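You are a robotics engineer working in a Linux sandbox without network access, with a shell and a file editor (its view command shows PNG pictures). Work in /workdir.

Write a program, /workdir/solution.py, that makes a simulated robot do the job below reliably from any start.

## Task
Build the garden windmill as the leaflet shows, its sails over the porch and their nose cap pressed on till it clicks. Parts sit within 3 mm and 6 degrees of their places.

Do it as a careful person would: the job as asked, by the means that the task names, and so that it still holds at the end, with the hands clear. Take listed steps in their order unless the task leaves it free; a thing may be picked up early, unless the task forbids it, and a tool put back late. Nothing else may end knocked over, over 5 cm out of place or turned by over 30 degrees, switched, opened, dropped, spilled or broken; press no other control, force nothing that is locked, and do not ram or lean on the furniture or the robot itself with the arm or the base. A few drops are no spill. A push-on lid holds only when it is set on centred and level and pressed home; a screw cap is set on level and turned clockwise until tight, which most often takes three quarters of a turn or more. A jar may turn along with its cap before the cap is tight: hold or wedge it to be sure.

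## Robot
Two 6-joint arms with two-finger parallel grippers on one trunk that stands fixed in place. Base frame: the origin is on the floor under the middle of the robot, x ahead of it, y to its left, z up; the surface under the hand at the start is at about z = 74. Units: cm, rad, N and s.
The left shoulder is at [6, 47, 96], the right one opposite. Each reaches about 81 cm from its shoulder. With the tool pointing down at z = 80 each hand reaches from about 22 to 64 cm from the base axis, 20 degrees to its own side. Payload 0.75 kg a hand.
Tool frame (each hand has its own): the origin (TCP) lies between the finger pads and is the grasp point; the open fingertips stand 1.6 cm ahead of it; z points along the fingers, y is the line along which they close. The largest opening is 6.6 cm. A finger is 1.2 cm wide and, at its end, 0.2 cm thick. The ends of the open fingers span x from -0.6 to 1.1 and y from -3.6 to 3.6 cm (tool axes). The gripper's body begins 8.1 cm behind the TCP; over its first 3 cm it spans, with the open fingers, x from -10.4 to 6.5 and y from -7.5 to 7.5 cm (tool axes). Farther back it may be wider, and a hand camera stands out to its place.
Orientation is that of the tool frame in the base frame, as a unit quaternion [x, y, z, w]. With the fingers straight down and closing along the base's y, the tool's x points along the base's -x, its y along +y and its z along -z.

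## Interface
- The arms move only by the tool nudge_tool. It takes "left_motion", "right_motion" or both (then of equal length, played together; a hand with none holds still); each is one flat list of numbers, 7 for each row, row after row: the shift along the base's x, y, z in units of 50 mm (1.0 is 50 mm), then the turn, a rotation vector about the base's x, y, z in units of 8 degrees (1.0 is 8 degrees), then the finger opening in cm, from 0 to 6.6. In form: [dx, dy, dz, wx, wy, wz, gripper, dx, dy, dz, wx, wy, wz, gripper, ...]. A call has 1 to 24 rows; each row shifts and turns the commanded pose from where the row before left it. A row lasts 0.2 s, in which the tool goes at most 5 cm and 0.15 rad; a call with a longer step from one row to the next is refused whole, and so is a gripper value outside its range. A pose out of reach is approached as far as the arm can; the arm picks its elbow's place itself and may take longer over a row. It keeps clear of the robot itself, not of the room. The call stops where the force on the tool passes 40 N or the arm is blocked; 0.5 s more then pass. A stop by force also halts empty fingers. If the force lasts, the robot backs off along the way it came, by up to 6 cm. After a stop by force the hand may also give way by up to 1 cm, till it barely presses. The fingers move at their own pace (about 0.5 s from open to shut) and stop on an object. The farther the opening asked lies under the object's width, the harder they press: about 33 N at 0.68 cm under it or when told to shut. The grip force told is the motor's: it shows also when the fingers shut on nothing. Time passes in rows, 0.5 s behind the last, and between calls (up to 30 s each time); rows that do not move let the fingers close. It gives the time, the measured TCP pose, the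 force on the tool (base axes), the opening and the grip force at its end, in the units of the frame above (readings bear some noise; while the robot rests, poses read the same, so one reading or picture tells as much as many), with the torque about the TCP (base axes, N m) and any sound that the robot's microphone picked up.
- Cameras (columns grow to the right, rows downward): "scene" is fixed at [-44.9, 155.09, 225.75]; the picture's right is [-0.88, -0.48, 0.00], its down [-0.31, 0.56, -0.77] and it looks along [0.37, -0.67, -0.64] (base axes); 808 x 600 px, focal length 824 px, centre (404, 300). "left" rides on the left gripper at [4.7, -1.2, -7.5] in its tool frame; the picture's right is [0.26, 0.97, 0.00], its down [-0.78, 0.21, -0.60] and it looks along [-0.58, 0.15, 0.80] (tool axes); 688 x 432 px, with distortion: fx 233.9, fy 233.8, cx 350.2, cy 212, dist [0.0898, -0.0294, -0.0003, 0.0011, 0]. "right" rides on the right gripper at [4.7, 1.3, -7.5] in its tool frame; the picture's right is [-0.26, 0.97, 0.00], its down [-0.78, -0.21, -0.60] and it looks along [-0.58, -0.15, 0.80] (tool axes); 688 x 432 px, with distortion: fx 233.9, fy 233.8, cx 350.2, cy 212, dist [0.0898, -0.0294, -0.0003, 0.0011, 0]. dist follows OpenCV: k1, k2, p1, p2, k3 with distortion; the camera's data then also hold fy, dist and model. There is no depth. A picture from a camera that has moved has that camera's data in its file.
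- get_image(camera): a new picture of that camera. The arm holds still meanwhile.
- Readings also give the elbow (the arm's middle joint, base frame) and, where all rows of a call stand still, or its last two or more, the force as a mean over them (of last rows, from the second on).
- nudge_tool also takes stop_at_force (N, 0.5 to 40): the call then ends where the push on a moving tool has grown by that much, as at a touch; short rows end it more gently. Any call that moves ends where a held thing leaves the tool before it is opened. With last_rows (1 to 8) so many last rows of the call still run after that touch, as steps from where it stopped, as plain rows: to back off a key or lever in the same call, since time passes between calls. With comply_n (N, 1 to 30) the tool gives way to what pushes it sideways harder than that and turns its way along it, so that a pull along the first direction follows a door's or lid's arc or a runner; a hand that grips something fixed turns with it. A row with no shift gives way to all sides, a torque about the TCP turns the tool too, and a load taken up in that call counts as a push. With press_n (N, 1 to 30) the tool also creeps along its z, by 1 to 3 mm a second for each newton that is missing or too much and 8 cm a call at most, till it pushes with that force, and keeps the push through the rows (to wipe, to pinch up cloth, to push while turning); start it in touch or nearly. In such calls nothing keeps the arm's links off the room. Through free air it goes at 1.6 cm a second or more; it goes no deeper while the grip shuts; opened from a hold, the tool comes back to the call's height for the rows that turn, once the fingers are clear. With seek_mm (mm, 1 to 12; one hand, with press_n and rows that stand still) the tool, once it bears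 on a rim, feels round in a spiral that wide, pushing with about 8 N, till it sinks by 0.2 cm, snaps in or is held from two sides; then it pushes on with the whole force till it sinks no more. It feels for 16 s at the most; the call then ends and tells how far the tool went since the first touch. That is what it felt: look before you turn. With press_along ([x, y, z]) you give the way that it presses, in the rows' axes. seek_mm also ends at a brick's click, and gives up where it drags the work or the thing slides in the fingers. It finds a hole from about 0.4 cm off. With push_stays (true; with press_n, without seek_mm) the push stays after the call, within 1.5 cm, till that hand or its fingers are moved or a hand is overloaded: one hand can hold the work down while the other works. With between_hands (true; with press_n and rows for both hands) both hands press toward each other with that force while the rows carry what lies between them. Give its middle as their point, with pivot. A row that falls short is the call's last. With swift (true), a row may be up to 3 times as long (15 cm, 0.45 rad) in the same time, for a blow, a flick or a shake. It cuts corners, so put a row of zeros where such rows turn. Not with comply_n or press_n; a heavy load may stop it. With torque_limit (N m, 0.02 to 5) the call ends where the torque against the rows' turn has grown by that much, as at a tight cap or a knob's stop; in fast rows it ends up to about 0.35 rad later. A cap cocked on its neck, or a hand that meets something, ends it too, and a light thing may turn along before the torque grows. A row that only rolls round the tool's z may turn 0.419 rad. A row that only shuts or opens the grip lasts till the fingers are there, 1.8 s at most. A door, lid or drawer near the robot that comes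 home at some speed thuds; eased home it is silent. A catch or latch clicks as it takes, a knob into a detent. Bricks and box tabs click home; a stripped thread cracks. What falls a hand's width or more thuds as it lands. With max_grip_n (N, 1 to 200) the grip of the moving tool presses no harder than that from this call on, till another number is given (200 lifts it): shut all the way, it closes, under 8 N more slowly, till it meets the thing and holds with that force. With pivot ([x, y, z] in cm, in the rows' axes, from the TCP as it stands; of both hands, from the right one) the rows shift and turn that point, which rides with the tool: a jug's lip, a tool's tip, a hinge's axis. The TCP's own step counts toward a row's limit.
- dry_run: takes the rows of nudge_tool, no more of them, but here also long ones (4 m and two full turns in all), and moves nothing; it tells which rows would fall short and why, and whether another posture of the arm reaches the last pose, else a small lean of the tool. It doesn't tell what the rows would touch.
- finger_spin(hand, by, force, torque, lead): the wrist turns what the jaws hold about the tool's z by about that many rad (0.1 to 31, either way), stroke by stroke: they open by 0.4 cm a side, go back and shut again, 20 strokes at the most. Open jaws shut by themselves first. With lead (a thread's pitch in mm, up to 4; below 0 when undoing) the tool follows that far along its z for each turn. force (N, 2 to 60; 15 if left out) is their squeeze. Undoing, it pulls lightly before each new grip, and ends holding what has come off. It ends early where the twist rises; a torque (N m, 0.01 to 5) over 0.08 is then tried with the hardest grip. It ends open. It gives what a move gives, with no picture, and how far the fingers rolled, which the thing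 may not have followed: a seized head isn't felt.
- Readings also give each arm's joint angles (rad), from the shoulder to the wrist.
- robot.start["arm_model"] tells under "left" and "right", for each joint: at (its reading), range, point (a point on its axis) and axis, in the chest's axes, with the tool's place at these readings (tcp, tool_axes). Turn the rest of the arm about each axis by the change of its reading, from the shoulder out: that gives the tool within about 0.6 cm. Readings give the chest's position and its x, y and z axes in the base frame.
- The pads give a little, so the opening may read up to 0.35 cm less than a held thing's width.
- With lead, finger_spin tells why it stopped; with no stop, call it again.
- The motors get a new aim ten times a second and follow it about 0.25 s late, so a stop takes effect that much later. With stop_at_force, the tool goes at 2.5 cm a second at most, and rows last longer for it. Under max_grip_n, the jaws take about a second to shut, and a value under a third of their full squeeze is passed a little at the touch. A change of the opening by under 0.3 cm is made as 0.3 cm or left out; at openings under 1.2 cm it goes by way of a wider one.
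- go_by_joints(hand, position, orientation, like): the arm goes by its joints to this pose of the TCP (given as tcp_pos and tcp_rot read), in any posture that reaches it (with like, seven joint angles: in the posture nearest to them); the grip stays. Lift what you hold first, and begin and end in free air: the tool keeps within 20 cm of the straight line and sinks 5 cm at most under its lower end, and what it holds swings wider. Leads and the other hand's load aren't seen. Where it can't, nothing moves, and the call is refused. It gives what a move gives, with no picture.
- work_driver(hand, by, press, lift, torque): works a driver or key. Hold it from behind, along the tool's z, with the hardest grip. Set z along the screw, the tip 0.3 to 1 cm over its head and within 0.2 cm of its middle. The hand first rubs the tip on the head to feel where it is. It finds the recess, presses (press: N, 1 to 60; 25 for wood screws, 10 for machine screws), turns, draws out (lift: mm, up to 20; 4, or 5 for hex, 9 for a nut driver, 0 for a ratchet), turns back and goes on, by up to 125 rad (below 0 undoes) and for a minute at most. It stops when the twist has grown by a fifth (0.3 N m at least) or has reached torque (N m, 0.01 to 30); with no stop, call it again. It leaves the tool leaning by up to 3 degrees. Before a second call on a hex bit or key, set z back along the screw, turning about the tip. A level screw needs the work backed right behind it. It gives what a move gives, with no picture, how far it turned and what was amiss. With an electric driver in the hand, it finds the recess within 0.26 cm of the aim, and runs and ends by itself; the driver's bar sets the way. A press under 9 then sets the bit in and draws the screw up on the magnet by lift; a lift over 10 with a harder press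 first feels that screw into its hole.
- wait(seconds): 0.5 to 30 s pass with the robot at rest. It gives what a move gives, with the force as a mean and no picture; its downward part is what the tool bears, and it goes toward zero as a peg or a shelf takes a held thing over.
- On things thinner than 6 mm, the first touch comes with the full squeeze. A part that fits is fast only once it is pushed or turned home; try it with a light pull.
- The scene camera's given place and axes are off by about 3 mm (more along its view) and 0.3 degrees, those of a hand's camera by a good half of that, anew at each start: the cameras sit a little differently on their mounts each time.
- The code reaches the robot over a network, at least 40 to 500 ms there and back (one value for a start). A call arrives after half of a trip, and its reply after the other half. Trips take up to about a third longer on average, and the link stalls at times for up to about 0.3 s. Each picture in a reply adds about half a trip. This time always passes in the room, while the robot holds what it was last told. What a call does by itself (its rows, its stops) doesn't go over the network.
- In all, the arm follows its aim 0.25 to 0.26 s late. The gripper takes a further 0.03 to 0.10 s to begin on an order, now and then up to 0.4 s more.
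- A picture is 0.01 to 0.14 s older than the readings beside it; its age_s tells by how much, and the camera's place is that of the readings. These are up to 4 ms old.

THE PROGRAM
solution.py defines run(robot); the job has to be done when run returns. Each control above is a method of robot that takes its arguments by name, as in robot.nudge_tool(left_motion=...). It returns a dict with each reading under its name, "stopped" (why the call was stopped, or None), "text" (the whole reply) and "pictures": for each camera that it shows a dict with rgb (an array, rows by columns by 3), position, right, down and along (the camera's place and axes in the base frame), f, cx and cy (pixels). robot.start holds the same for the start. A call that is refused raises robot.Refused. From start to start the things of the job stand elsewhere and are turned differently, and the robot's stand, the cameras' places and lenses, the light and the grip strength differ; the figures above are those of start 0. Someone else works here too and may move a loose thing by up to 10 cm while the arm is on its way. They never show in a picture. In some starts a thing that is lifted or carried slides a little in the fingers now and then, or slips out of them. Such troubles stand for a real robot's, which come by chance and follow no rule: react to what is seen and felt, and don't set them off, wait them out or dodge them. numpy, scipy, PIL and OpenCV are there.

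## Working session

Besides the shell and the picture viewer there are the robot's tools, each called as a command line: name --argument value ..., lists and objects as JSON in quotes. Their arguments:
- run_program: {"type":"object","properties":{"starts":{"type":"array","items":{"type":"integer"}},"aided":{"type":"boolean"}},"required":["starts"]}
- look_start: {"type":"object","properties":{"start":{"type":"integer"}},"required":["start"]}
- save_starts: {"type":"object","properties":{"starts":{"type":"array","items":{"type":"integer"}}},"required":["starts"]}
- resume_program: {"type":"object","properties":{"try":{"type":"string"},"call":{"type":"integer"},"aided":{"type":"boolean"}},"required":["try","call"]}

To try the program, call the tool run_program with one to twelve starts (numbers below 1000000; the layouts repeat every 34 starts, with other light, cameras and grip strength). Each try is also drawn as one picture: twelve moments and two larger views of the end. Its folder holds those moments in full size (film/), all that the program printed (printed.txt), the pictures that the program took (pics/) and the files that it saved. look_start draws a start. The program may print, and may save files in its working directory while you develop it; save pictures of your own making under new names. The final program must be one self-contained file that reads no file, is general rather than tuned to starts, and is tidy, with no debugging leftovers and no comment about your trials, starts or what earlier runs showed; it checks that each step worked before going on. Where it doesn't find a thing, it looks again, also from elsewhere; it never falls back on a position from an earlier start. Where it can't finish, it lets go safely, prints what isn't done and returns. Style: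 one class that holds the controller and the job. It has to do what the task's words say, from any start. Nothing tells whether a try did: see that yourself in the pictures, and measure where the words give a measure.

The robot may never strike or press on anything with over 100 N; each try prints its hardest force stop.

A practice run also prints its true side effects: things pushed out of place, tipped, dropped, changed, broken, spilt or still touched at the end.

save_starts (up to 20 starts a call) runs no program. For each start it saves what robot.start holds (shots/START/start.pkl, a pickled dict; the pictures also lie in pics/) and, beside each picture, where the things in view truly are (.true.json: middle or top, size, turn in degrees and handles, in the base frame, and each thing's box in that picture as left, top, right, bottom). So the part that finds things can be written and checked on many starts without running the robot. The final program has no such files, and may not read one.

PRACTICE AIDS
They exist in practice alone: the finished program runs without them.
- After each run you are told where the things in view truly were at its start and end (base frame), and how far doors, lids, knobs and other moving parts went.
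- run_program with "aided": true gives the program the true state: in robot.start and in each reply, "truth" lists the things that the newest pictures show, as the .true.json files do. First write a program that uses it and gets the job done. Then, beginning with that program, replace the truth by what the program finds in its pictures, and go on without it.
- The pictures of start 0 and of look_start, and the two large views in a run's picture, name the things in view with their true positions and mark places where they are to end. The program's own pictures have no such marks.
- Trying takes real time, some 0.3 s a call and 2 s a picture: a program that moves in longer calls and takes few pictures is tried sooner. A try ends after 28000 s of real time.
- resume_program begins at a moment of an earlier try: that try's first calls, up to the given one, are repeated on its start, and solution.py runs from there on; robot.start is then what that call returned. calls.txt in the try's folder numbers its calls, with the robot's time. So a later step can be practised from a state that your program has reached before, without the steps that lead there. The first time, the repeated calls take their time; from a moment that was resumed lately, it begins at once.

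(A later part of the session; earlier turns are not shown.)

```bash
cd /workdir && cat src/g_plan.py
```

```text
    # ------------------------------------------------------------ planning

    def obstacles(self, but=()):
        return [(part.model.bulk, self.pose_of(name)) for name, part in self.parts.items() if name not in but]

    def arm_balls(self, hand, postures, balls, told=False):
        """Centres, for each posture, and radii of the forearm's balls and of these, which ride with the tool.

        They are where they are believed to be, or where the robot's own readings tell.
        """
        arm = self.arms[hand]
        base, frames = (SHOULDERS[hand], joint_frames(postures)) if told else (arm.base, joint_frames(postures + arm.offsets))
        centres = [apply(base @ frames[j], some[:, :3]) for j, some in ((3, FOREARM_BALLS), (5, balls))]
        return np.concatenate(centres, -2), np.r_[FOREARM_BALLS[:, 3], balls[:, 3]]

    def clearance(self, hand, postures, balls, obstacles, alone=False):
        """For each posture, how near the arm comes to the obstacles, the table, the robot's base or the other arm."""
        centres, radii = self.arm_balls(hand, postures, balls)
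        gap = np.min([gaps(centres, radii, obstacles), (centres[..., Z] - radii).min(1) - TABLE,
                      gaps(*self.arm_balls(hand, postures, balls, True), [(PLATFORM, np.eye(4))])], axis=0)
        other = self.arms[OTHER[hand]]
        theirs = self.arm_balls(OTHER[hand], other.joints, np.vstack([HAND_BALLS, finger_balls(other.width)]))
        for centre, size in () if alone else zip(*theirs):
            near = length(centres[:, -1] - centre) < 35
            gap[near] = np.minimum(gap[near], (length(centres[near] - centre) - radii).min(1) - size - 0.5)
        return gap

    def body(self, hand):
        """The balls that stand for a hand and what it holds."""
        arm = self.arms[hand]
        if not arm.load:
            return hand_balls(max(arm.width, arm.opening))
        return np.vstack([hand_balls(arm.width), load_balls(self.parts[arm.load].model, self.hold(hand))])

    def hold(self, hand):
        """The pose of the held part in the tool's axes."""
        return self.arms[hand].mount @ self.parts[self.arms[hand].load].pose

    def route(self, hand, goal):
        """Postures that lead to the goal well clear of everything; ways grow from both ends till two of them meet."""
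        arm = self.arms[hand]
        balls, obstacles, ends = self.body(hand), self.obstacles([arm.load]), np.array([arm.joints, goal])
        places, least = place_of(self.tool(hand, ends)), self.clearance(hand, ends, balls, obstacles)

        def clear(start, end):
            track = np.linspace(start, end, int(strides(np.linspace(start, end, 9), 1, 0.07).sum()) + 2)
            away = np.maximum(length(place_of(self.tool(hand, track))[:, None] - places), length(track[:, None] - ends) / 0.1)
            needed = np.minimum(np.interp(attempt, (60, 400), (1.8, 0.8)), (least - 0.3 + away / (4 + attempt / 8)).min(1))
            return all((self.clearance(hand, track[some], balls, obstacles) > needed[some]).all()
                       for some in (np.s_[::-6], np.s_[:]))

        ways = [[end[None]] for end in ends]
        for attempt in range(1000):
            ours, theirs = ways[attempt % 2], ways[1 - attempt % 2]
            way, daring = ours[self.random.integers(len(ours)) * (attempt > 8)], min(attempt // 9, 3)
            if attempt:
                tool, (rise, back, fold) = self.tool(hand, way[-1]), self.random.random(3)
                shift = UP * (16 * rise ** 2 if daring else 2.5 * attempt + 1)
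                shift += daring * (self.random.normal(size=3) * (2, 2, 1) - 4 * back * tool[:3, Z])
                stop = self.joints_for(hand, shifted(tool, shift))
                if attempt > 60 and attempt % 4 > 1:
                    stop = way[-1] + self.random.normal(size=6) * self.random.random(6) * 0.4
                stop = np.clip(stop, JOINT_LOW, JOINT_HIGH)
                way = np.vstack([way, stop + (PARKED - stop) * fold ** 4 * (daring > 0)])
                if not clear(*way[-2:]):
                    continue
                ours.append(way)
            for other in sorted(theirs, key=lambda other: length(other[-1] - way[-1]))[:5]:
                if clear(way[-1], other[-1]):
                    stops = np.vstack([way, other[::-1]])[::-1 if attempt % 2 else 1]
                    return resample(stops, np.arange(len(stops)), np.arange(8 * len(stops) - 7) / 8)
        raise RuntimeError("there is no clear way")

    def open_wide(self, hand, *postures):
        """Opens empty jaws, for the camera's sake, as far as they stay clear here and in these postures."""
        if not self.arms[hand].grip:
            postures, obstacles = np.array([self.arms[hand].joints, *postures]), self.obstacles()
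            self.set_jaws(hand, max(np.linspace(WIDEST, 1.6, 6), key=lambda opening: min(
                0.8, *self.clearance(hand, postures, hand_balls(opening), obstacles))))

    def travel(self, hand, goal, pace=3.5):
        self.open_wide(hand, goal)
        self.follow(hand, self.route(hand, goal), pace)
        self.open_wide(hand)

    def park(self, hand):
        if not self.arms[hand].parked:
            self.travel(hand, PARKED)
            self.arms[hand].parked = True

    def viewpoints(self, hand, point, distance):
        """Clear postures in which the hand's camera has this point just beyond the fingertips."""
        heading, pitch, roll = np.mgrid[0:360:20, -20:90:20, -150:151:75].reshape(3, -1) * DEG
        tools = spin(Z, heading) @ spin(Y, np.pi - pitch) @ spin(Z, roll)
        target = self.arms[hand].mount @ spin(X, 20 * DEG) @ move(z=distance)
        postures = self.joints_for(hand, shifted(tools, point - place_of(tools @ target)))
        postures = postures[joint_room(postures) > 0.1]
        return postures[self.clearance(hand, postures, hand_balls(WIDEST), self.obstacles()) > 2.5]

    def vantage(self, hand, point, names, but=(), sweep=np.zeros(3)):
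        """The clear posture from which the hand's camera tells best where these parts are around a point, if any.

        It leaves the other hand and its load room to move by `sweep`.
        """
        postures = np.vstack([self.viewpoints(hand, point, distance) for distance in (14, 19, 26)])
        cameras, other = self.camera(hand, postures), self.arms[OTHER[hand]]
        sights = place_of(cameras) - point
        centres, radii = self.arm_balls(OTHER[hand], other.joints, HAND_BALLS)
        lines = point + np.linspace(0, 1, 12)[:, None, None, None] * sights[:, None]
        usable = (length(lines - centres) > radii + 1).all((0, 2)) & (unit(sights)[:, Z] > 0.25)
        for eye in but:
            usable &= unit(sights) @ unit(eye - point) < 0.85
        for share in (0.5, 1) if other.load and len(postures) else ():
            nearer = self.joints_for(hand, shifted(self.tool(hand, postures), -share * sweep))
            usable &= self.clearance(hand, nearer, hand_balls(WIDEST), [(MODELS[other.load].bulk, self.pose_of(other.load))]) > 2
        best = Bag(doubt=np.inf, posture=None)
        for k in self.random.permutation(np.flatnonzero(usable))[:40]:
            view, doubt = changed(self.arms[hand].view, pose=cameras[k], jaws=self.jaws(cameras[k])), 0
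            for name in names:
                pose = self.pose_of(name)
                motion = visible_edges(view, self.scene_of(view, name)).motion @ adjoint(inv(pose) @ move(*point))
                doubt += np.trace(inv(0.1 * motion.T @ motion + np.diag(np.repeat([0.3, 0.05], 3) ** -2))[:3, :3])
            doubt *= 1 + 0.2 * np.abs(postures[k] - self.arms[hand].joints).max()
            if doubt < best.doubt:
                best = Bag(doubt=doubt, posture=postures[k])
        return best.posture

    def strain(self, hand, tools, out, spare):
        """The cost of holding these tool poses and of leaving them by `out`.

        It is infinite beyond the joints' range, and where the arm hasn't so much reach to spare.
        """
        stations = np.array([tools, shifted(tools, out), drawn_back(tools, out, STAND_OFF)])
        room = joint_room(self.joints_for(hand, stations)).min(0)
        left = REACH - length(place_of(stations @ inv(LINKS[5]) - self.arms[hand].base)).max(0)
        return np.where((room > 0.02) & (left > spare), 1.5 * (np.exp(-np.abs(room) / 0.15) + np.exp(-np.abs(left))), np.inf)

    def station(self, name, poses, out=LIFT * UP, costs=0, obstacles=None, spare=0):
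        """Poses at which a part may be taken or left, with the cost of each hand's grips at each."""
        thing = MODELS[name]
        tools = poses[:, None] @ np.array([grip.pose for grip in thing.grips])
        table = np.array([self.strain(hand, tools, out, spare) for hand in HANDS]) + np.reshape(costs, (-1, 1))
        table += [grip.cost / 2 for grip in thing.grips]
        return Bag(thing=thing, poses=poses, out=out, spare=spare, tools=tools, table=table, tested=np.zeros(table.shape, bool),
                   obstacles=self.obstacles(self.pile(name)) if obstacles is None else obstacles)

    def source(self, name, skew=0):
        """The station where a part lies, to be gripped askew by this angle; after failures, chance has a say in the grip."""
        station = self.station(name, self.pose_of(name) @ MODELS[name].likes @ spin(Z, skew))
        station.table += self.random.random((2, 1, len(station.thing.grips))) * 0.5 * self.failures.count(name)
        return station

    def goal(self, name, seats, costs=0):
        station = self.station(name, np.array([self.seat_pose(seat) for seat in seats]),
                               self.entry(seats[0])[:3, :3] @ seats[0].start, costs)
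        station.seats = seats
        return station

    def has_room(self, station, side, number, grip):
        """Whether the hand can come to a grip at a station, shut and leave it; if not, that grip is struck."""
        tool, hand, thing = station.tools[number, grip], HANDS[side], station.thing
        if not station.tested[side, number, grip]:
            same = np.abs(station.tools - tool).max((2, 3)) < 0.01
            station.tested[side, same] = True
            postures = self.joints_for(hand, drawn_back(tool, station.out, np.array([0, 0.4, 1])[:, None] * STAND_OFF))
            tests = ((postures, thing.grips[grip].opening, [(thing.bulk, station.poses[number])]),
                     (postures[:1], thing.grips[grip].width + 0.4, []))
            if any(self.clearance(hand, some, hand_balls(opening, station.spare), station.obstacles + own, True).min() < 0.1
                   for some, opening, own in tests):
                station.table[side, same] = np.inf
        return np.isfinite(station.table[side, number, grip])

    def choose(self, *stations):
        """The first leg of the cheapest way to carry a part from station to station, or None."""
        while True:
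            legs, rest = [], 0
            for here, there in list(zip(stations, stations[1:]))[::-1]:
                arriving = there.table + np.reshape(rest, (-1, 1))
                leaving = here.table + arriving.min(1, keepdims=True)
                legs, rest = [(here, there, leaving, arriving)] + legs, leaving.min((0, 2))
            if np.isinf(rest.min()):
                return None
            number, stops = rest.argmin(), []
            for here, there, leaving, arriving in legs:
                side, grip = divmod(leaving[:, number].argmin(), leaving.shape[2])
                stops.append((here, side, number, grip))
                number = arriving[side, :, grip].argmin()
                stops.append((there, side, number, grip))
            if all(self.has_room(*stop) for stop in stops):
                (here, side, start, grip), (_, _, end, _) = stops[:2]
                return Bag(cost=rest.min(), hand=HANDS[side], grip=here.thing.grips[grip], start=start, end=end)

    def free_spots(self, name, keep_off=()):
        """The station of the places where a part may wait: its holder, or clear spots of the table."""
        holders = [HOLDERS[name]] if name in HOLDERS else []
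        holders += [SEATS[other] for other in RAILINGS if name in RAILINGS and not self.mounted(other)]
        holders = [changed(seat, pose=seat.pose @ like) for seat in holders for like in MODELS[name].likes]
        if name in RAILINGS or name == "shaft":
            return self.goal(name, holders)
        rest = TOPPLED[name][0] if holders else np.eye(4)
        stances = self.random.uniform((22, -60, -np.pi), (68, 60, np.pi), (12000, 3))
        poses, balls = standing(stances), load_balls(MODELS[name], rest)
        balls = balls[np.unique((balls[:, :2] / 1.5).round(), axis=0, return_index=True)[1]]
        centres = apply(poses, balls[:, :3] * (1, 1, 0))
        gap = gaps(centres, balls[:, 3], self.obstacles([name]) + [(YARD, pose) for pose in (self.pose_of("foot"), *keep_off)], 5)
        clear = np.flatnonzero((gap > 1.8) & self.on_table(centres, 8 if holders else 3).all(1))
        clear = np.sort(clear[np.unique(stances[clear] // (4, 4, 1.6), axis=0, return_index=True)[1]])[:300]
        if not holders and not len(clear):
            raise RuntimeError(f"there is no room for the {name}")
        costs = 2 * np.exp(-gap[clear] / 2) + 0.01 * length(place_of(poses[clear] - self.pose_of(name)))
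        return self.goal(name, holders + [spot_at(pose @ rest) for pose in poses[clear]], np.r_[[-3.0] * len(holders), costs])

    def backing(self, roof, obstacles, spare=0):
        """For each hand, the grip with which the other one can hold the cap against it, or None."""
        plans = []
        for side in range(2):
            station = self.station("cap", roof[None], obstacles=obstacles, spare=spare)
            station.table[side] = np.inf
            plans.append(self.choose(station, station))
        return plans

    def toil(self, foot, sources, spare, limit=np.inf, moved=()):
        """How awkward the building is with the foot within `spare` of this pose; the count ends past the limit."""
        poses, total = dict(foot=foot), 0
        for name in STEPS:
            poses[name] = poses[SEATS[name].on] @ SEATS[name].pose
        fixtures = self.obstacles(poses)
        for name, source in sources.items():
            seat, mill = SEATS[name], [(MODELS[other].bulk, poses[other]) for other in list(poses)[:STEPS.index(name) + 1]]
            goal = self.station(name, poses[name][None], (poses[name] @ seat.lead)[:3, :3] @ seat.start, 0, fixtures + mill, spare)
            for side, plan in enumerate(self.backing(poses["roof"], fixtures + mill, spare) if name == "nose" else ()):
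                goal.table[side] += plan.cost if plan else np.inf
            nearer = spare * unit(place_of(source.poses[0] - foot))
            source = changed(source, table=source.table.copy(), tested=source.tested & False,
                             obstacles=fixtures + [(bulk, shifted(pose, nearer)) for bulk, pose in mill])
            direct = name not in moved and self.choose(source, goal)
            if name == "deck":  # too wide to be passed from hand to hand on the crowded table
                goal.table[int(place_of(source.poses[0])[Y] > 0)] = np.inf
            plan = direct or (name in moved or name not in ("shaft", "finial")) and self.choose(goal, goal)
            total += plan.cost if plan else np.inf
            if plan and not direct and name not in moved:
                walled_in = np.isfinite(sources[name].table).any() and not self.choose(source, source)
                total += DETOUR * (8 if walled_in else 1)
            if total >= limit:
                break
        return total

    def site(self):
        """The best place to build: the stances that lead the foot there, and the parts that lie in its way."""
        here = stance_of(self.pose_of("foot"))
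        sources = {name: self.source(name) for name in sorted(STEPS, key=lambda name: len(MODELS[name].grips))}
        names = FIXTURES + [name for name in STEPS if not self.parts[name].seat]
        outlines = [apply(self.pose_of(name), MODELS[name].bulk.points) * (1, 1, 0) for name in names]
        outlines = [some[np.unique(some.round(), axis=0, return_index=True)[1]] for some in outlines]
        first, points = np.cumsum([0] + [len(some) for some in outlines[:-1]]), np.vstack(outlines)

        def room(stances):
            x, y, _ = np.abs(apply(inv(standing(stances)), points)).T
            return np.minimum.reduceat(np.maximum(x, y).min(1), first) - 7.5

        needed = np.minimum(room(here[None]) - 0.2, [4 if name == "finial" else 1.5 for name in names])
        best = Bag(cost=self.toil(standing(here), sources, 1.2), legs=[], way=[], blockers=[])
        moves = stance_change(here, np.mgrid[30:50:3, -28:18:3, -np.pi:np.pi:20 * DEG].reshape(3, -1).T)
        efforts = 4 + 0.1 * length(moves * (1, 1, 5))
        for effort, change in sorted(zip(efforts, moves.tolist())):
            there, options = here + change, []
            if effort + 4 > best.cost or not self.on_table(there[None], 9):
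                continue
            crowding = np.minimum.reduceat(length(points[:, :2] - there[:2]), first) < 12
            for legs in ([there], [np.r_[there[:2], here[2]], there], [np.r_[here[:2], there[2]], there]):
                way = resample([here, *legs], np.linspace(0, 1, len(legs) + 1), np.linspace(0, 1, 25))
                blockers = [name for name, hit, near in zip(names, room(way) < needed, crowding)
                            if hit or near and name in STEPS[2:]]
                if not set(blockers) & set(FIXTURES):
                    options.append(Bag(cost=effort + 0.3 * len(legs) + DETOUR * len(blockers), legs=legs,
                                       way=standing(way), blockers=blockers))
            option = min(options, key=lambda option: option.cost, default=best)
            if option.cost + 4 < best.cost:
                option.cost += self.toil(standing(there), sources, 2.5, best.cost - option.cost, option.blockers)
                best = min(best, option, key=lambda option: option.cost)
        return best
```

```bash
cd /workdir && cat src/b_models.py
```

```text
# ---------------------------------------------------------------- solid models

PAINTS = dict(
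    table=(217, 177, 113), green=(96, 130, 93), brick=(235, 140, 100), slab=(188, 180, 152),
    white=(295, 290, 262), pale=(278, 236, 150), thatch=(194, 160, 98), tar=(100, 92, 78),
    red=(250, 95, 70), cream=(255, 243, 197), yellow=(295, 238, 90), rack=(146, 111, 68),
    block=(195, 148, 92), iron=(80, 72, 62), plank=(228, 183, 107), door=(96, 130, 93), hole=(45, 40, 32),
    frame=(252, 248, 214), paper=(330, 330, 310))
SIDE_LIGHT = np.array([0.52, 0.46, 0.39])


def box(x0, x1, y0, y1, z0, z1):
    return np.array([(x, y, z) for x in (x0, x1) for y in (y0, y1) for z in (z0, z1)], float)


def post(width, depth, z0, z1):
    return box(-width / 2, width / 2, -depth / 2, depth / 2, z0, z1)


def stub(width, depth, z0, z1):
    """A post with a bevelled top."""
    return np.vstack([post(width, depth, z0, z1 - 0.22), post(width - 0.3, depth - 0.3, z0, z1)[1::2]])


def lathe(sides, *rings):
    """Corners of a solid with a regular section; each ring is a width across flats and a height."""
    angles = (np.arange(sides) + 0.5) * 2 * np.pi / sides
    scale = 0.5 / np.cos(np.pi / sides)
    return np.array([(w * scale * np.cos(a), w * scale * np.sin(a), z) for w, z in rings for a in angles])


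def prism(outline, y0, y1):
    return np.array([(x, y, z) for y in (y0, y1) for x, z in outline], float)


def around(times, shapes):
    return [(apply(spin(Z, k * 2 * np.pi / times), corners), paint)
            for k in range(times) for corners, paint in shapes]


def mirrored(shapes):
    return [(corners * (side, 1, 1), paint) for side in (1, -1) for corners, paint in shapes]


def solid_set(shapes, spacing):
    """Face planes and points along the edges of a union of convex, painted solids; faces in narrow gaps are darker."""
    planes, middles, points, tangents = [], [], [], []
    for corners, _ in shapes:
        faces = ConvexHull(corners).equations
        faces = faces[np.unique(faces.round(4) + 0.0, axis=0, return_index=True)[1]]
        on_face = (np.abs(corners @ faces[:, :3].T + faces[:, 3]) < 1e-3).astype(int)
        planes.append(faces)
        middles += list(on_face.T @ corners / on_face.sum(0)[:, None])
        for a, b in corners[np.argwhere(np.triu(on_face @ on_face.T, 1) >= 2)]:
            count = max(1, round(length(b - a) / spacing))
            points += [a + (b - a) * (k + 0.5) / count for k in range(count)]
            tangents += [unit(b - a)] * count
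    counts = [len(faces) for faces in planes]
    corners = np.vstack([corners for corners, _ in shapes])
    solids = Bag(shapes=shapes, planes=np.vstack(planes), first=np.cumsum([0] + counts[:-1]),
                 owner=np.repeat(np.arange(len(shapes)), counts), corners=corners,
                 low=corners.min(0), high=corners.max(0),
                 paints=np.repeat([PAINTS[paint] for _, paint in shapes], counts, axis=0).astype(float))
    near, far = (distance_to(solids, middles + away * solids.planes[:, :3]) for away in (0.1, 0.45))
    solids.paints[(near > 0) & (far < 0)] *= 0.45
    outside = distance_to(solids, np.array(points)) > -1e-3
    solids.points, solids.tangents = np.array(points)[outside], np.array(tangents)[outside]
    return solids


def distance_to(solids, points):
    """A lower bound of each point's distance from the solids; below zero inside."""
    heights = points @ solids.planes[:, :3].T + solids.planes[:, 3]
    return np.maximum.reduceat(heights, solids.first, axis=1).min(1)


def model(shapes, key, turns=1, bulk=None, grips=()):
    """A thing: its looks, the paint that gives it away, its symmetry, its bulk and where to hold it."""
    thing = solid_set(shapes, 0.16)
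    thing.key, thing.turns, thing.grips, thing.templates = key, turns, grips, {}
    thing.likes = spin(Z, np.arange(turns) * 2 * np.pi / turns)
    thing.bulk = solid_set([(corners, key) for corners in bulk] if bulk else shapes, 1.2)
    thing.radius, thing.middle = length(thing.corners[:, :2]).max(), (thing.low + thing.high) / 2
    thing.weight = 0.006 * sum(ConvexHull(corners).volume for corners, _ in shapes)
    return thing


def grip(across, width, depth, tilts, at=(0, 0), spare=1.4, cost=0.0):
    """Jaws closing at these headings, fingertips down to this height, the tool leaning by these angles."""
    return [Bag(pose=upright(*at, depth + 0.3 * np.cos(t) + 0.5 * abs(np.sin(t)), a * DEG) @ spin(Y, np.pi + t) @ inv(PAD),
                width=width, skew=0, opening=min(width + spare, WIDEST), cost=cost + (abs(t) - abs(tilts[0]) * DEG) ** 2)
            for a in across for t in np.multiply(tilts, DEG)]


def cocking(grip, opening):
    """By how much a part must be turned between the jaws to keep them this far open."""
    angles = np.linspace(0, 0.7, 15)
    return np.interp(opening + 0.05, grip.width / np.cos(angles) + np.tan(angles), angles)


PAD = move(0.4, 0, 1.25)
WIDEST = 6.6
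BY_X, BY_Y = (90, 270), (0, 180)
LEANS = (0, 10, -10, 20, -20, 30, -30, 40, -40, 50, -50, 60, -60)


def pegged(shapes, height, key, turns, bulk):
    peg = stub(3, 3, height, height + 1.41)
    return model(shapes + [(peg, "pale")], key, turns, bulk + [peg], grip(BY_X + BY_Y, 3.0, height + 0.25, LEANS))


def foot_model():
    slab, body = stub(15, 15, 0, 1.42), lathe(8, (9.6, 1.42), (9.6, 5.79))
    frame = mirrored([(box(1.37, 1.69, -6.75, -4.7, 1.42, 1.91), "frame")])
    frame.append((box(-1.69, 1.69, -7.09, -6.75, 1.42, 1.91), "frame"))
    windows = around(4, [(box(-0.7, 0.7, -4.91, -4.7, 2.93, 4.6), "slab")])[1:]
    return pegged([(slab, "slab"), (body, "brick")] + frame + windows, 5.79, "brick", 1,
                  [slab, body, box(-1.69, 1.69, -7.09, -4.7, 1.42, 1.91)])


def porch_model():
    return model([(post(2.6, 1.8, 0, 3.19), "white"), (prism([(-1.3, 3.19), (1.3, 3.19), (0, 3.92)], -0.9, 0.9), "red"),
                  (box(-0.79, 0.79, -0.95, -0.8, 0.6, 2.91), "door")], "red",
                 grips=grip(BY_X, 2.6, 2.0, LEANS) + grip(BY_Y, 1.85, 2.0, LEANS))


def deck_model():
    slant = np.tan(np.pi / 8)
    walls = [[(side * r * slant, -r, 0) for side in (1, -1) for r in radii] for radii in ((7.08, 7.41), (7.99, 8.3))]
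    end = np.array([(2.74, -7.41, 0), (2.74, -7.99, 0)])
    walls.append(np.vstack([end, apply(spin(Z, np.pi / 4), end * (-1, 1, 1)), [(7.99 * slant, -7.99, 0)]]))
    rim = around(8, [(np.vstack([wall + 0.8 * UP, wall + 1.57 * UP]), "green") for wall in walls])
    plinth = lathe(8, (9.2, 0.8), (9.2, 1.8))
    return pegged([(lathe(8, (16.6, 0), (16.6, 0.8)), "plank"), (plinth, "white")] + rim, 1.8, "white", 4,
                  [lathe(8, (16.6, 0), (16.6, 1.57)), plinth])


def railing_model():
    balusters = [(post(0.42, 0.37, 1.1, 2.62) + (0.82 * k, 0, 0), "white") for k in range(-3, 4)]
    return model([(stub(5.4, 0.5, -1.1, 0) * (1, 1, -1), "white"), (post(5.4, 0.48, 2.62, 3.2), "white")] + balusters,
                 "white", 2, [post(5.4, 0.5, 0, 3.2)],
                 grip(BY_Y, 0.5, 2.55, LEANS[:9]) + grip(BY_X, 5.4, 2.6, LEANS[:9], spare=0.8, cost=1.5))


def storey_model(width, height, window):
    body = lathe(8, (width, 0), (width - 1.2, height - 0.01))
    windows = around(4, [(box(-window / 2, window / 2, 0.25 - width / 2, -2, 1.35, 1.35 + 1.19 * window), "slab")])
    return pegged([(body, "thatch")] + windows, height - 0.01, "pale", 4, [body])


def floor_model():
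    base = post(5.8, 7.8, 0, 1.8)
    cheeks = [box(0.5, 1.85, -2.06, 2.94, 1.8, 2.6), box(1.12, 1.85, -2.94, -2.06, 1.8, 2.6),
              box(0.5, 1.85, -3.4, -2.94, 1.8, 2.6)]
    return model([(base, "green"), (box(-1.85, 1.85, 2.94, 3.4, 1.8, 2.6), "pale"),
                  (box(-2.4, 2.4, -3.95, -3.8, 0.33, 1.47), "white")] + mirrored([(cheek, "pale") for cheek in cheeks]),
                 "green", 1, [base, post(3.7, 6.8, 1.8, 2.6)], grip(BY_X, 3.7, 1.98, LEANS))


def shaft_model():
    pieces = [post(0.8, 1.6, 0, 7.6), post(2, 1.6, 5.0, 5.7), stub(0.8, 1.2, 7.6, 8.8), stub(0.6, 0.9, 8.8, 10.0),
              lathe(12, (0.47, 10.0), (0.47, 10.7), (0.25, 10.88))]
    return model([(piece, "iron") for piece in pieces], "iron", 2,
                 grips=grip(BY_X, 0.8, 6.6, (50, -50, 60, -60, 70, -70) + LEANS[:9]))


def roof_model():
    def arch(radius):
        return [(radius * np.cos(a), 1.2 + radius * np.sin(a)) for a in np.linspace(0, np.pi, 13)]

    body = prism([(-2.91, 0), (2.91, 0)] + arch(2.91), -3.9, 3.9)
    gable = [(prism(arch(2.48), -3.92, -3.8), "white")] + mirrored([(box(0.5, 1.95, -3.92, -3.8, 0, 1.2), "white")])
    holes = [(box(-0.5, 0.5, -3.93, -3.8, 0, 1.68), "hole"),
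             (prism([(-0.35, 3), (0.35, 3), (-0.35, 4.08), (0.35, 4.08), (0, 4.12)], -0.45, 0.25), "hole")]
    return model([(body, "tar")] + gable + holes, "tar", 1, [body], grip(BY_X, 5.8, 0.5, LEANS))


def sails_model(cloth, hole_x, hole_y):
    arm = [(box(hole_x / 2, 1.4, -1.4, 1.4, 0, 1.2), "green"),
           (box(-hole_x / 2, hole_x / 2, hole_y / 2, 1.4, 0, 1.2), "green"),
           (box(1.4, 11.6, -0.33, 0.33, 0, 0.6), "green"), (box(3.2, 11.55, -3.4, -0.33, 0, 0.39), cloth)]
    bulk = [post(2.8, 2.8, 0, 1.2), post(23.2, 0.66, 0, 0.6)] + [corners for corners, _ in around(2, arm[3:])]
    return model(around(2, arm), cloth, 2, bulk, grip(BY_Y, 2.8, 0.25, LEANS) + grip(BY_X, 2.8, 0.72, LEANS, cost=0.4))


def finial_model():
    ball = lathe(12, *[(1.19 * np.cos(a), 3.21 + 0.59 * np.sin(a)) for a in np.arange(-75, 80, 30) * DEG])
    pieces = [lathe(12, (0.3, 0), (0.56, 0.18), (0.56, 1.1)), lathe(12, (1.37, 1.1), (1.37, 2.4), (0.95, 2.6)), ball]
    return model([(piece, "red") for piece in pieces], "red", 24,
                 [lathe(8, (0.56, 0), (0.56, 1.1)), lathe(8, (1.4, 1.1), (1.4, 2.4), (1.1, 3.8))],
                 grip(range(0, 360, 15), 1.4, 1.45, LEANS))


def nose_model():
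    return model([(lathe(20, (1.99, 0), (1.99, 1.33), (1.2, 1.64), (0.3, 1.72)), "yellow")], "yellow", 24,
                 [lathe(8, (2, 0), (2, 1.7))], grip(range(0, 360, 15), 2.0, 0.3, LEANS[:11]))


RAILINGS = [f"railing {k + 1}" for k in range(8)]
RACK_PLACES = [move(x, 3.4 * row - 5.1, 1.0) for row in range(4) for x in (-3.5, 3.5)]
RACK = [(post(14, 12.4, 0, 1.0), "rack")] + [(box(-6.75, 6.75, y + 0.31 * side, y + 0.67 * side, 1.0, 1.7), "rack")
                                             for y in (-5.1, -1.7, 1.7, 5.1) for side in (1, -1)]
BLOCK = [(post(6, 5, 0, 3.2), "block"), (box(-3, 3, -7.5, -2.5, 0, 2), "block"),
         (box(-0.35, 0.35, -5.85, -5.15, 1.9, 2.01), "hole")]
BOARD = apply(spin(X, -29 * DEG), post(42, 0.02, 0, 30.2))
MODELS = dict(
    foot=foot_model(), porch=porch_model(), deck=deck_model(), **dict.fromkeys(RAILINGS, railing_model()),
    large=storey_model(9.2, 4.4, 1.35), medium=storey_model(8.0, 4.2, 1.17),
    small=storey_model(6.8, 4.0, 1.0), floor=floor_model(), shaft=shaft_model(), roof=roof_model(),
    cream=sails_model("cream", 0.85, 1.27), red=sails_model("red", 0.96, 0.66),
    finial=finial_model(), nose=nose_model(), rack=model(RACK, "rack", 2, [post(14, 12.4, 0, 1.7)]),
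    block=model(BLOCK, "block"),
    leaflet=model([(BOARD, "paper")], "paper", 1, [np.vstack([BOARD, BOARD * (1, 1, 0)])]))
MODELS["cap"] = Bag(bulk=MODELS["roof"].bulk, grips=grip(BY_X, 5.8, 0.3, LEANS, at=(0, 1.5)))
TOPPLED = dict(finial=[move(-1.9, 0, 0.685) @ spin(Y, np.pi / 2)])


def laden(name, seats):
    """One model for a thing and the parts that sit on it in these seats."""
    poses, shapes = {name: np.eye(4)}, list(MODELS[name].shapes)
    for other, seat in seats.items():
        poses[other], thing = poses[seat.on] @ seat.pose, MODELS[other]
        shapes += [(apply(poses[other], corners), paint) for corners, paint in (thing.bulk if other in RAILINGS else thing).shapes]
    return model(shapes, thing.key) if seats else MODELS[name]
```

```bash
cd /workdir && cat src/c_arm.py
```

```text
# ---------------------------------------------------------------- the arm

SHOULDERS = dict(left=move(6, 47, 96), right=move(6, -47, 96))
JOINT_SIGNS = dict(left=np.array([-1, 1, 1, -1, 1, -1]), right=np.ones(6))
JOINT_AXES = (Z, Y, Y, Z, Y, Z)
LINKS = (move(), move(), move(5.955, 0, 30), move(z=30), move(), move(z=19.97))
JOINT_LOW = np.array([-2.0, -0.9, 0.45, -2.95, 0.28, -2.95])
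JOINT_HIGH = np.array([2.0, 1.22, 2.75, 2.95, 2.0, 2.95])
REACH = 60.0
STIFFNESS = np.array([175, 400, 330, 57, 150, 12.7]) * 100
RUN_UP = np.array([4, 8, 10, 10, 10, 10]) / 1000
PARKED = np.array([0.0, -0.45, 1.9, 0.0, 1.2, 0.0])
PLATFORM = solid_set([(box(-25, 17.9, -62, 62, 76.8, 84.1), "iron")]
                     + [(box(-2, 14, y - 8, y + 8, 83, 101), "iron") for y in (47, -47)], 50)


def joint_frames(joints):
    """The frame behind each joint, from the shoulder; the last is the tool's."""
    frames = [np.eye(4)]
    for j in range(6):
        frames.append(frames[-1] @ LINKS[j] @ spin(JOINT_AXES[j], joints[..., j]))
    return frames[1:]


def solve_joints(pose):
    """Joint angles for tool poses given from the shoulder; out of reach, the arm comes out straight."""
    x, y, z = np.moveaxis(place_of(pose) - 19.97 * pose[..., :3, Z], -1, 0)
    upper, crook = np.hypot(5.955, 30), np.arctan2(5.955, 30)
    bend = np.arccos(np.clip((x * x + y * y + z * z - upper ** 2 - 900) / (60 * upper), -1, 1))
    waist = np.arctan2(y, x)
    lift = np.arctan2(np.hypot(x, y), z) - np.arctan2(30 * np.sin(bend), upper + 30 * np.cos(bend)) - crook
    wrist = spin(Y, -lift - bend - crook) @ spin(Z, -waist) @ pose
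    return np.stack([waist, lift, bend + crook, np.arctan2(wrist[..., Y, Z], wrist[..., X, Z]),
                     np.arccos(np.clip(wrist[..., Z, Z], -1, 1)), np.arctan2(wrist[..., Z, Y], -wrist[..., Z, X])], -1)


def joint_motion(joints, axes):
    """How each joint moves axes that ride with the tool and are given from the shoulder."""
    return np.transpose([adjoint(inv(axes) @ frame)[:, 3 + axis] for frame, axis in zip(joint_frames(joints), JOINT_AXES)])


def tool_steps(track):
    """The shifts and turns of the tool from each posture to the next."""
    poses = joint_frames(track)[-1]
    turns = Rotation.from_matrix(poses[1:, :3, :3] @ np.swapaxes(poses[:-1, :3, :3], 1, 2))
    return np.diff(place_of(poses), axis=0), turns.as_rotvec()


def strides(track, shift, turn):
    """How many steps of at most this shift and turn it takes from each posture to the next."""
    shifts, turns = tool_steps(track)
    return np.max([length(shifts) / shift, length(turns) / turn, np.abs(np.diff(track, axis=0)).max(1) / turn], axis=0)


def resample(track, marks, wanted):
    return np.transpose([np.interp(wanted, marks, column) for column in np.transpose(track)])


def joint_room(joints):
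    """How far the joint nearest to an end of its working range is from it."""
    return np.minimum(joints - JOINT_LOW, JOINT_HIGH - joints).min(-1)


def aims_for(joints, ways, push):
    """The aims that bring the joints there against gravity and friction, the pads bearing with a force and moment.

    Each joint comes the way given; a way of 0 leaves it at rest.
    """
    frames = joint_frames(joints)
    elbow, wrist, pads = place_of(frames[2]), place_of(frames[3]), place_of(frames[5] @ PAD)
    hand = place_of(frames[5] @ move(-1.5, 0, -10.5)) - wrist
    weight = 0.081 * elbow + 0.119 * wrist + 0.074 * hand
    shoulder, roll, pitch = ((np.cross(lever, -UP) * frames[j][..., :3, JOINT_AXES[j]]).sum(-1)
                             for j, lever in ((1, weight), (3, 0.074 * hand), (4, 0.074 * hand)))
    sag = np.stack(np.broadcast_arrays(0, 3 + 2.95 * shoulder, 6.5, 9 * roll, 6 * pitch, 0), -1)
    play = np.stack(np.broadcast_arrays(3.2, 10.3 + 1.5 * shoulder, 8.5, 4, 4, 4), -1)
    torques = np.stack([((np.cross(pads - place_of(frame), push[:3]) + push[3:]) * frame[..., :3, axis]).sum(-1)
                        for frame, axis in zip(frames, JOINT_AXES)], -1)
    return joints + (ways * play - sag) / 1000 + torques / STIFFNESS


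FINGER = np.array([(x, 0.11 * (1.4 - z) + outer * thickness, z) for outer in (0, 1) for x, z, thickness in (
    (-0.1, 1.55, 0.25), (0.92, 1.55, 0.25), (2.3, -5.2, 2.1), (-2.6, -5.2, 2.1))])
KNUCKLE = prism([(1.9, -3.6), (2.8, -4.8), (2.8, -5.5), (2.2, -7.3), (-2.2, -7.3), (-2.7, -5.3)], 0.65, 3.0)
JAW = solid_set([(FINGER + np.sign(FINGER - (0.4, 0, 0)) * (0.08, 0, 0.08), "hole"), (KNUCKLE, "hole")], 50)
FINGER_POINTS = np.vstack([FINGER, solid_set([(FINGER, "iron")], 0.7).points, KNUCKLE,
                           np.linspace(FINGER[4:6].mean(0), FINGER[6:].mean(0), 8)])
HAND_BALLS = np.array(
    [(0, y, -9.9, 2.0) for y in (-5.8, -3, 0, 3, 5.8)] + [(5.0, y, -8.6, 1.7) for y in (-1.2, 1.2)]
    + [(3, 0, -10.5, 2.2), (-4.5, 0, -12.5, 2.6)] + [(-8, y, z, 2.7) for y in (-1, 1) for z in (-10.6, -13)]
    + [(x, y, -8.9, 0.9) for x in (-0.9, 0.9) for y in (-6.8, 6.8)] + [(-3, 0, -9.7, 1.8)]
    + [(0, 0, z, 3.6) for z in (-13, -16.5, -20)])
FOREARM_BALLS = np.array([(0, 0, z, 3.6) for z in np.arange(-30, 0, 4.3)])


def jaw_points(points, opening):
    return np.vstack([(points + (0, opening / 2, 0)) * (1, side, 1) for side in (1, -1)])


def hand_balls(opening, spare=0):
    """Centres and radii of balls that stand for the gripper and a margin round it, in the tool's axes."""
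    fingers = jaw_points(FINGER_POINTS, opening)
    return np.vstack([np.c_[fingers, (0.06 + 0.02 * spare) * (1.55 - fingers[:, Z])], HAND_BALLS + (0, 0, 0, 0.5 + 0.15 * spare)])


def finger_balls(opening):
    """A few balls that enclose the fingers."""
    return np.array([(0, side * (opening / 2 + y), z, radius) for side in (1, -1)
                     for y, z, radius in ((0.2, 0.6, 1.2), (0.8, -2, 2), (1.6, -5.5, 2.9))])


def drawn_back(tools, out, distance):
    """Tool poses moved midway between this direction and their own way back."""
    return shifted(tools, distance * unit(unit(out) - tools[..., :3, Z]))


def drag_way(here, there):
    """The first few stances by which the foot is dragged toward another.

    In a turn on the spot its friction would twist the jaws open, so it is kept sliding to and fro while it turns.
    """
    change = stance_change(here, there)
    count = int(max(length(change[:2]) / 3.5, abs(change[2]) / 0.13)) + 1
    sway = np.sqrt(max(0, (18 * change[2]) ** 2 - length(change[:2]) ** 2)) / count / 2
    shares, sides = (np.arange(count) + 0.5) / count, (-1.0) ** np.arange(count)
    between = np.outer(shares, change) + np.outer(sides, sway * unit(np.cross(change + 0.01, UP)))
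    return here + np.vstack([0 * change, between, change])[:8]


def fits_in(offsets, blur):
    """The chance that a part goes into its opening when it is this far off."""
    return (0.5 - 0.5 * np.tanh((np.abs(offsets) - 0.07) / blur)).prod(-1)


def load_balls(thing, pose):
    points = np.vstack([thing.bulk.corners, thing.bulk.points])
    points = np.vstack([points, thing.middle + (points[::3] - thing.middle) * (0.5, 0.5, 1)])
    return np.c_[apply(pose, points), np.zeros(len(points))]


def gaps(centres, radii, obstacles, far=3.0):
    """For each set of balls, how near it comes to a (solids, pose) of the list; at most `far`."""
    gap = np.full(len(centres), far)
    low, high = centres - (radii + far)[:, None], centres + (radii + far)[:, None]
    lowest, highest = low.min(1), high.max(1)
    for solids, pose in obstacles:
        corners = apply(pose, solids.corners)
        sets = np.flatnonzero(((highest > corners.min(0)) & (lowest < corners.max(0))).all(-1))
        rows, balls = np.nonzero(((high[sets] > corners.min(0)) & (low[sets] < corners.max(0))).all(-1))
        if len(rows):
            np.minimum.at(gap, sets[rows], distance_to(solids, apply(inv(pose), centres[sets[rows], balls])) - radii[balls])
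    return gap
```

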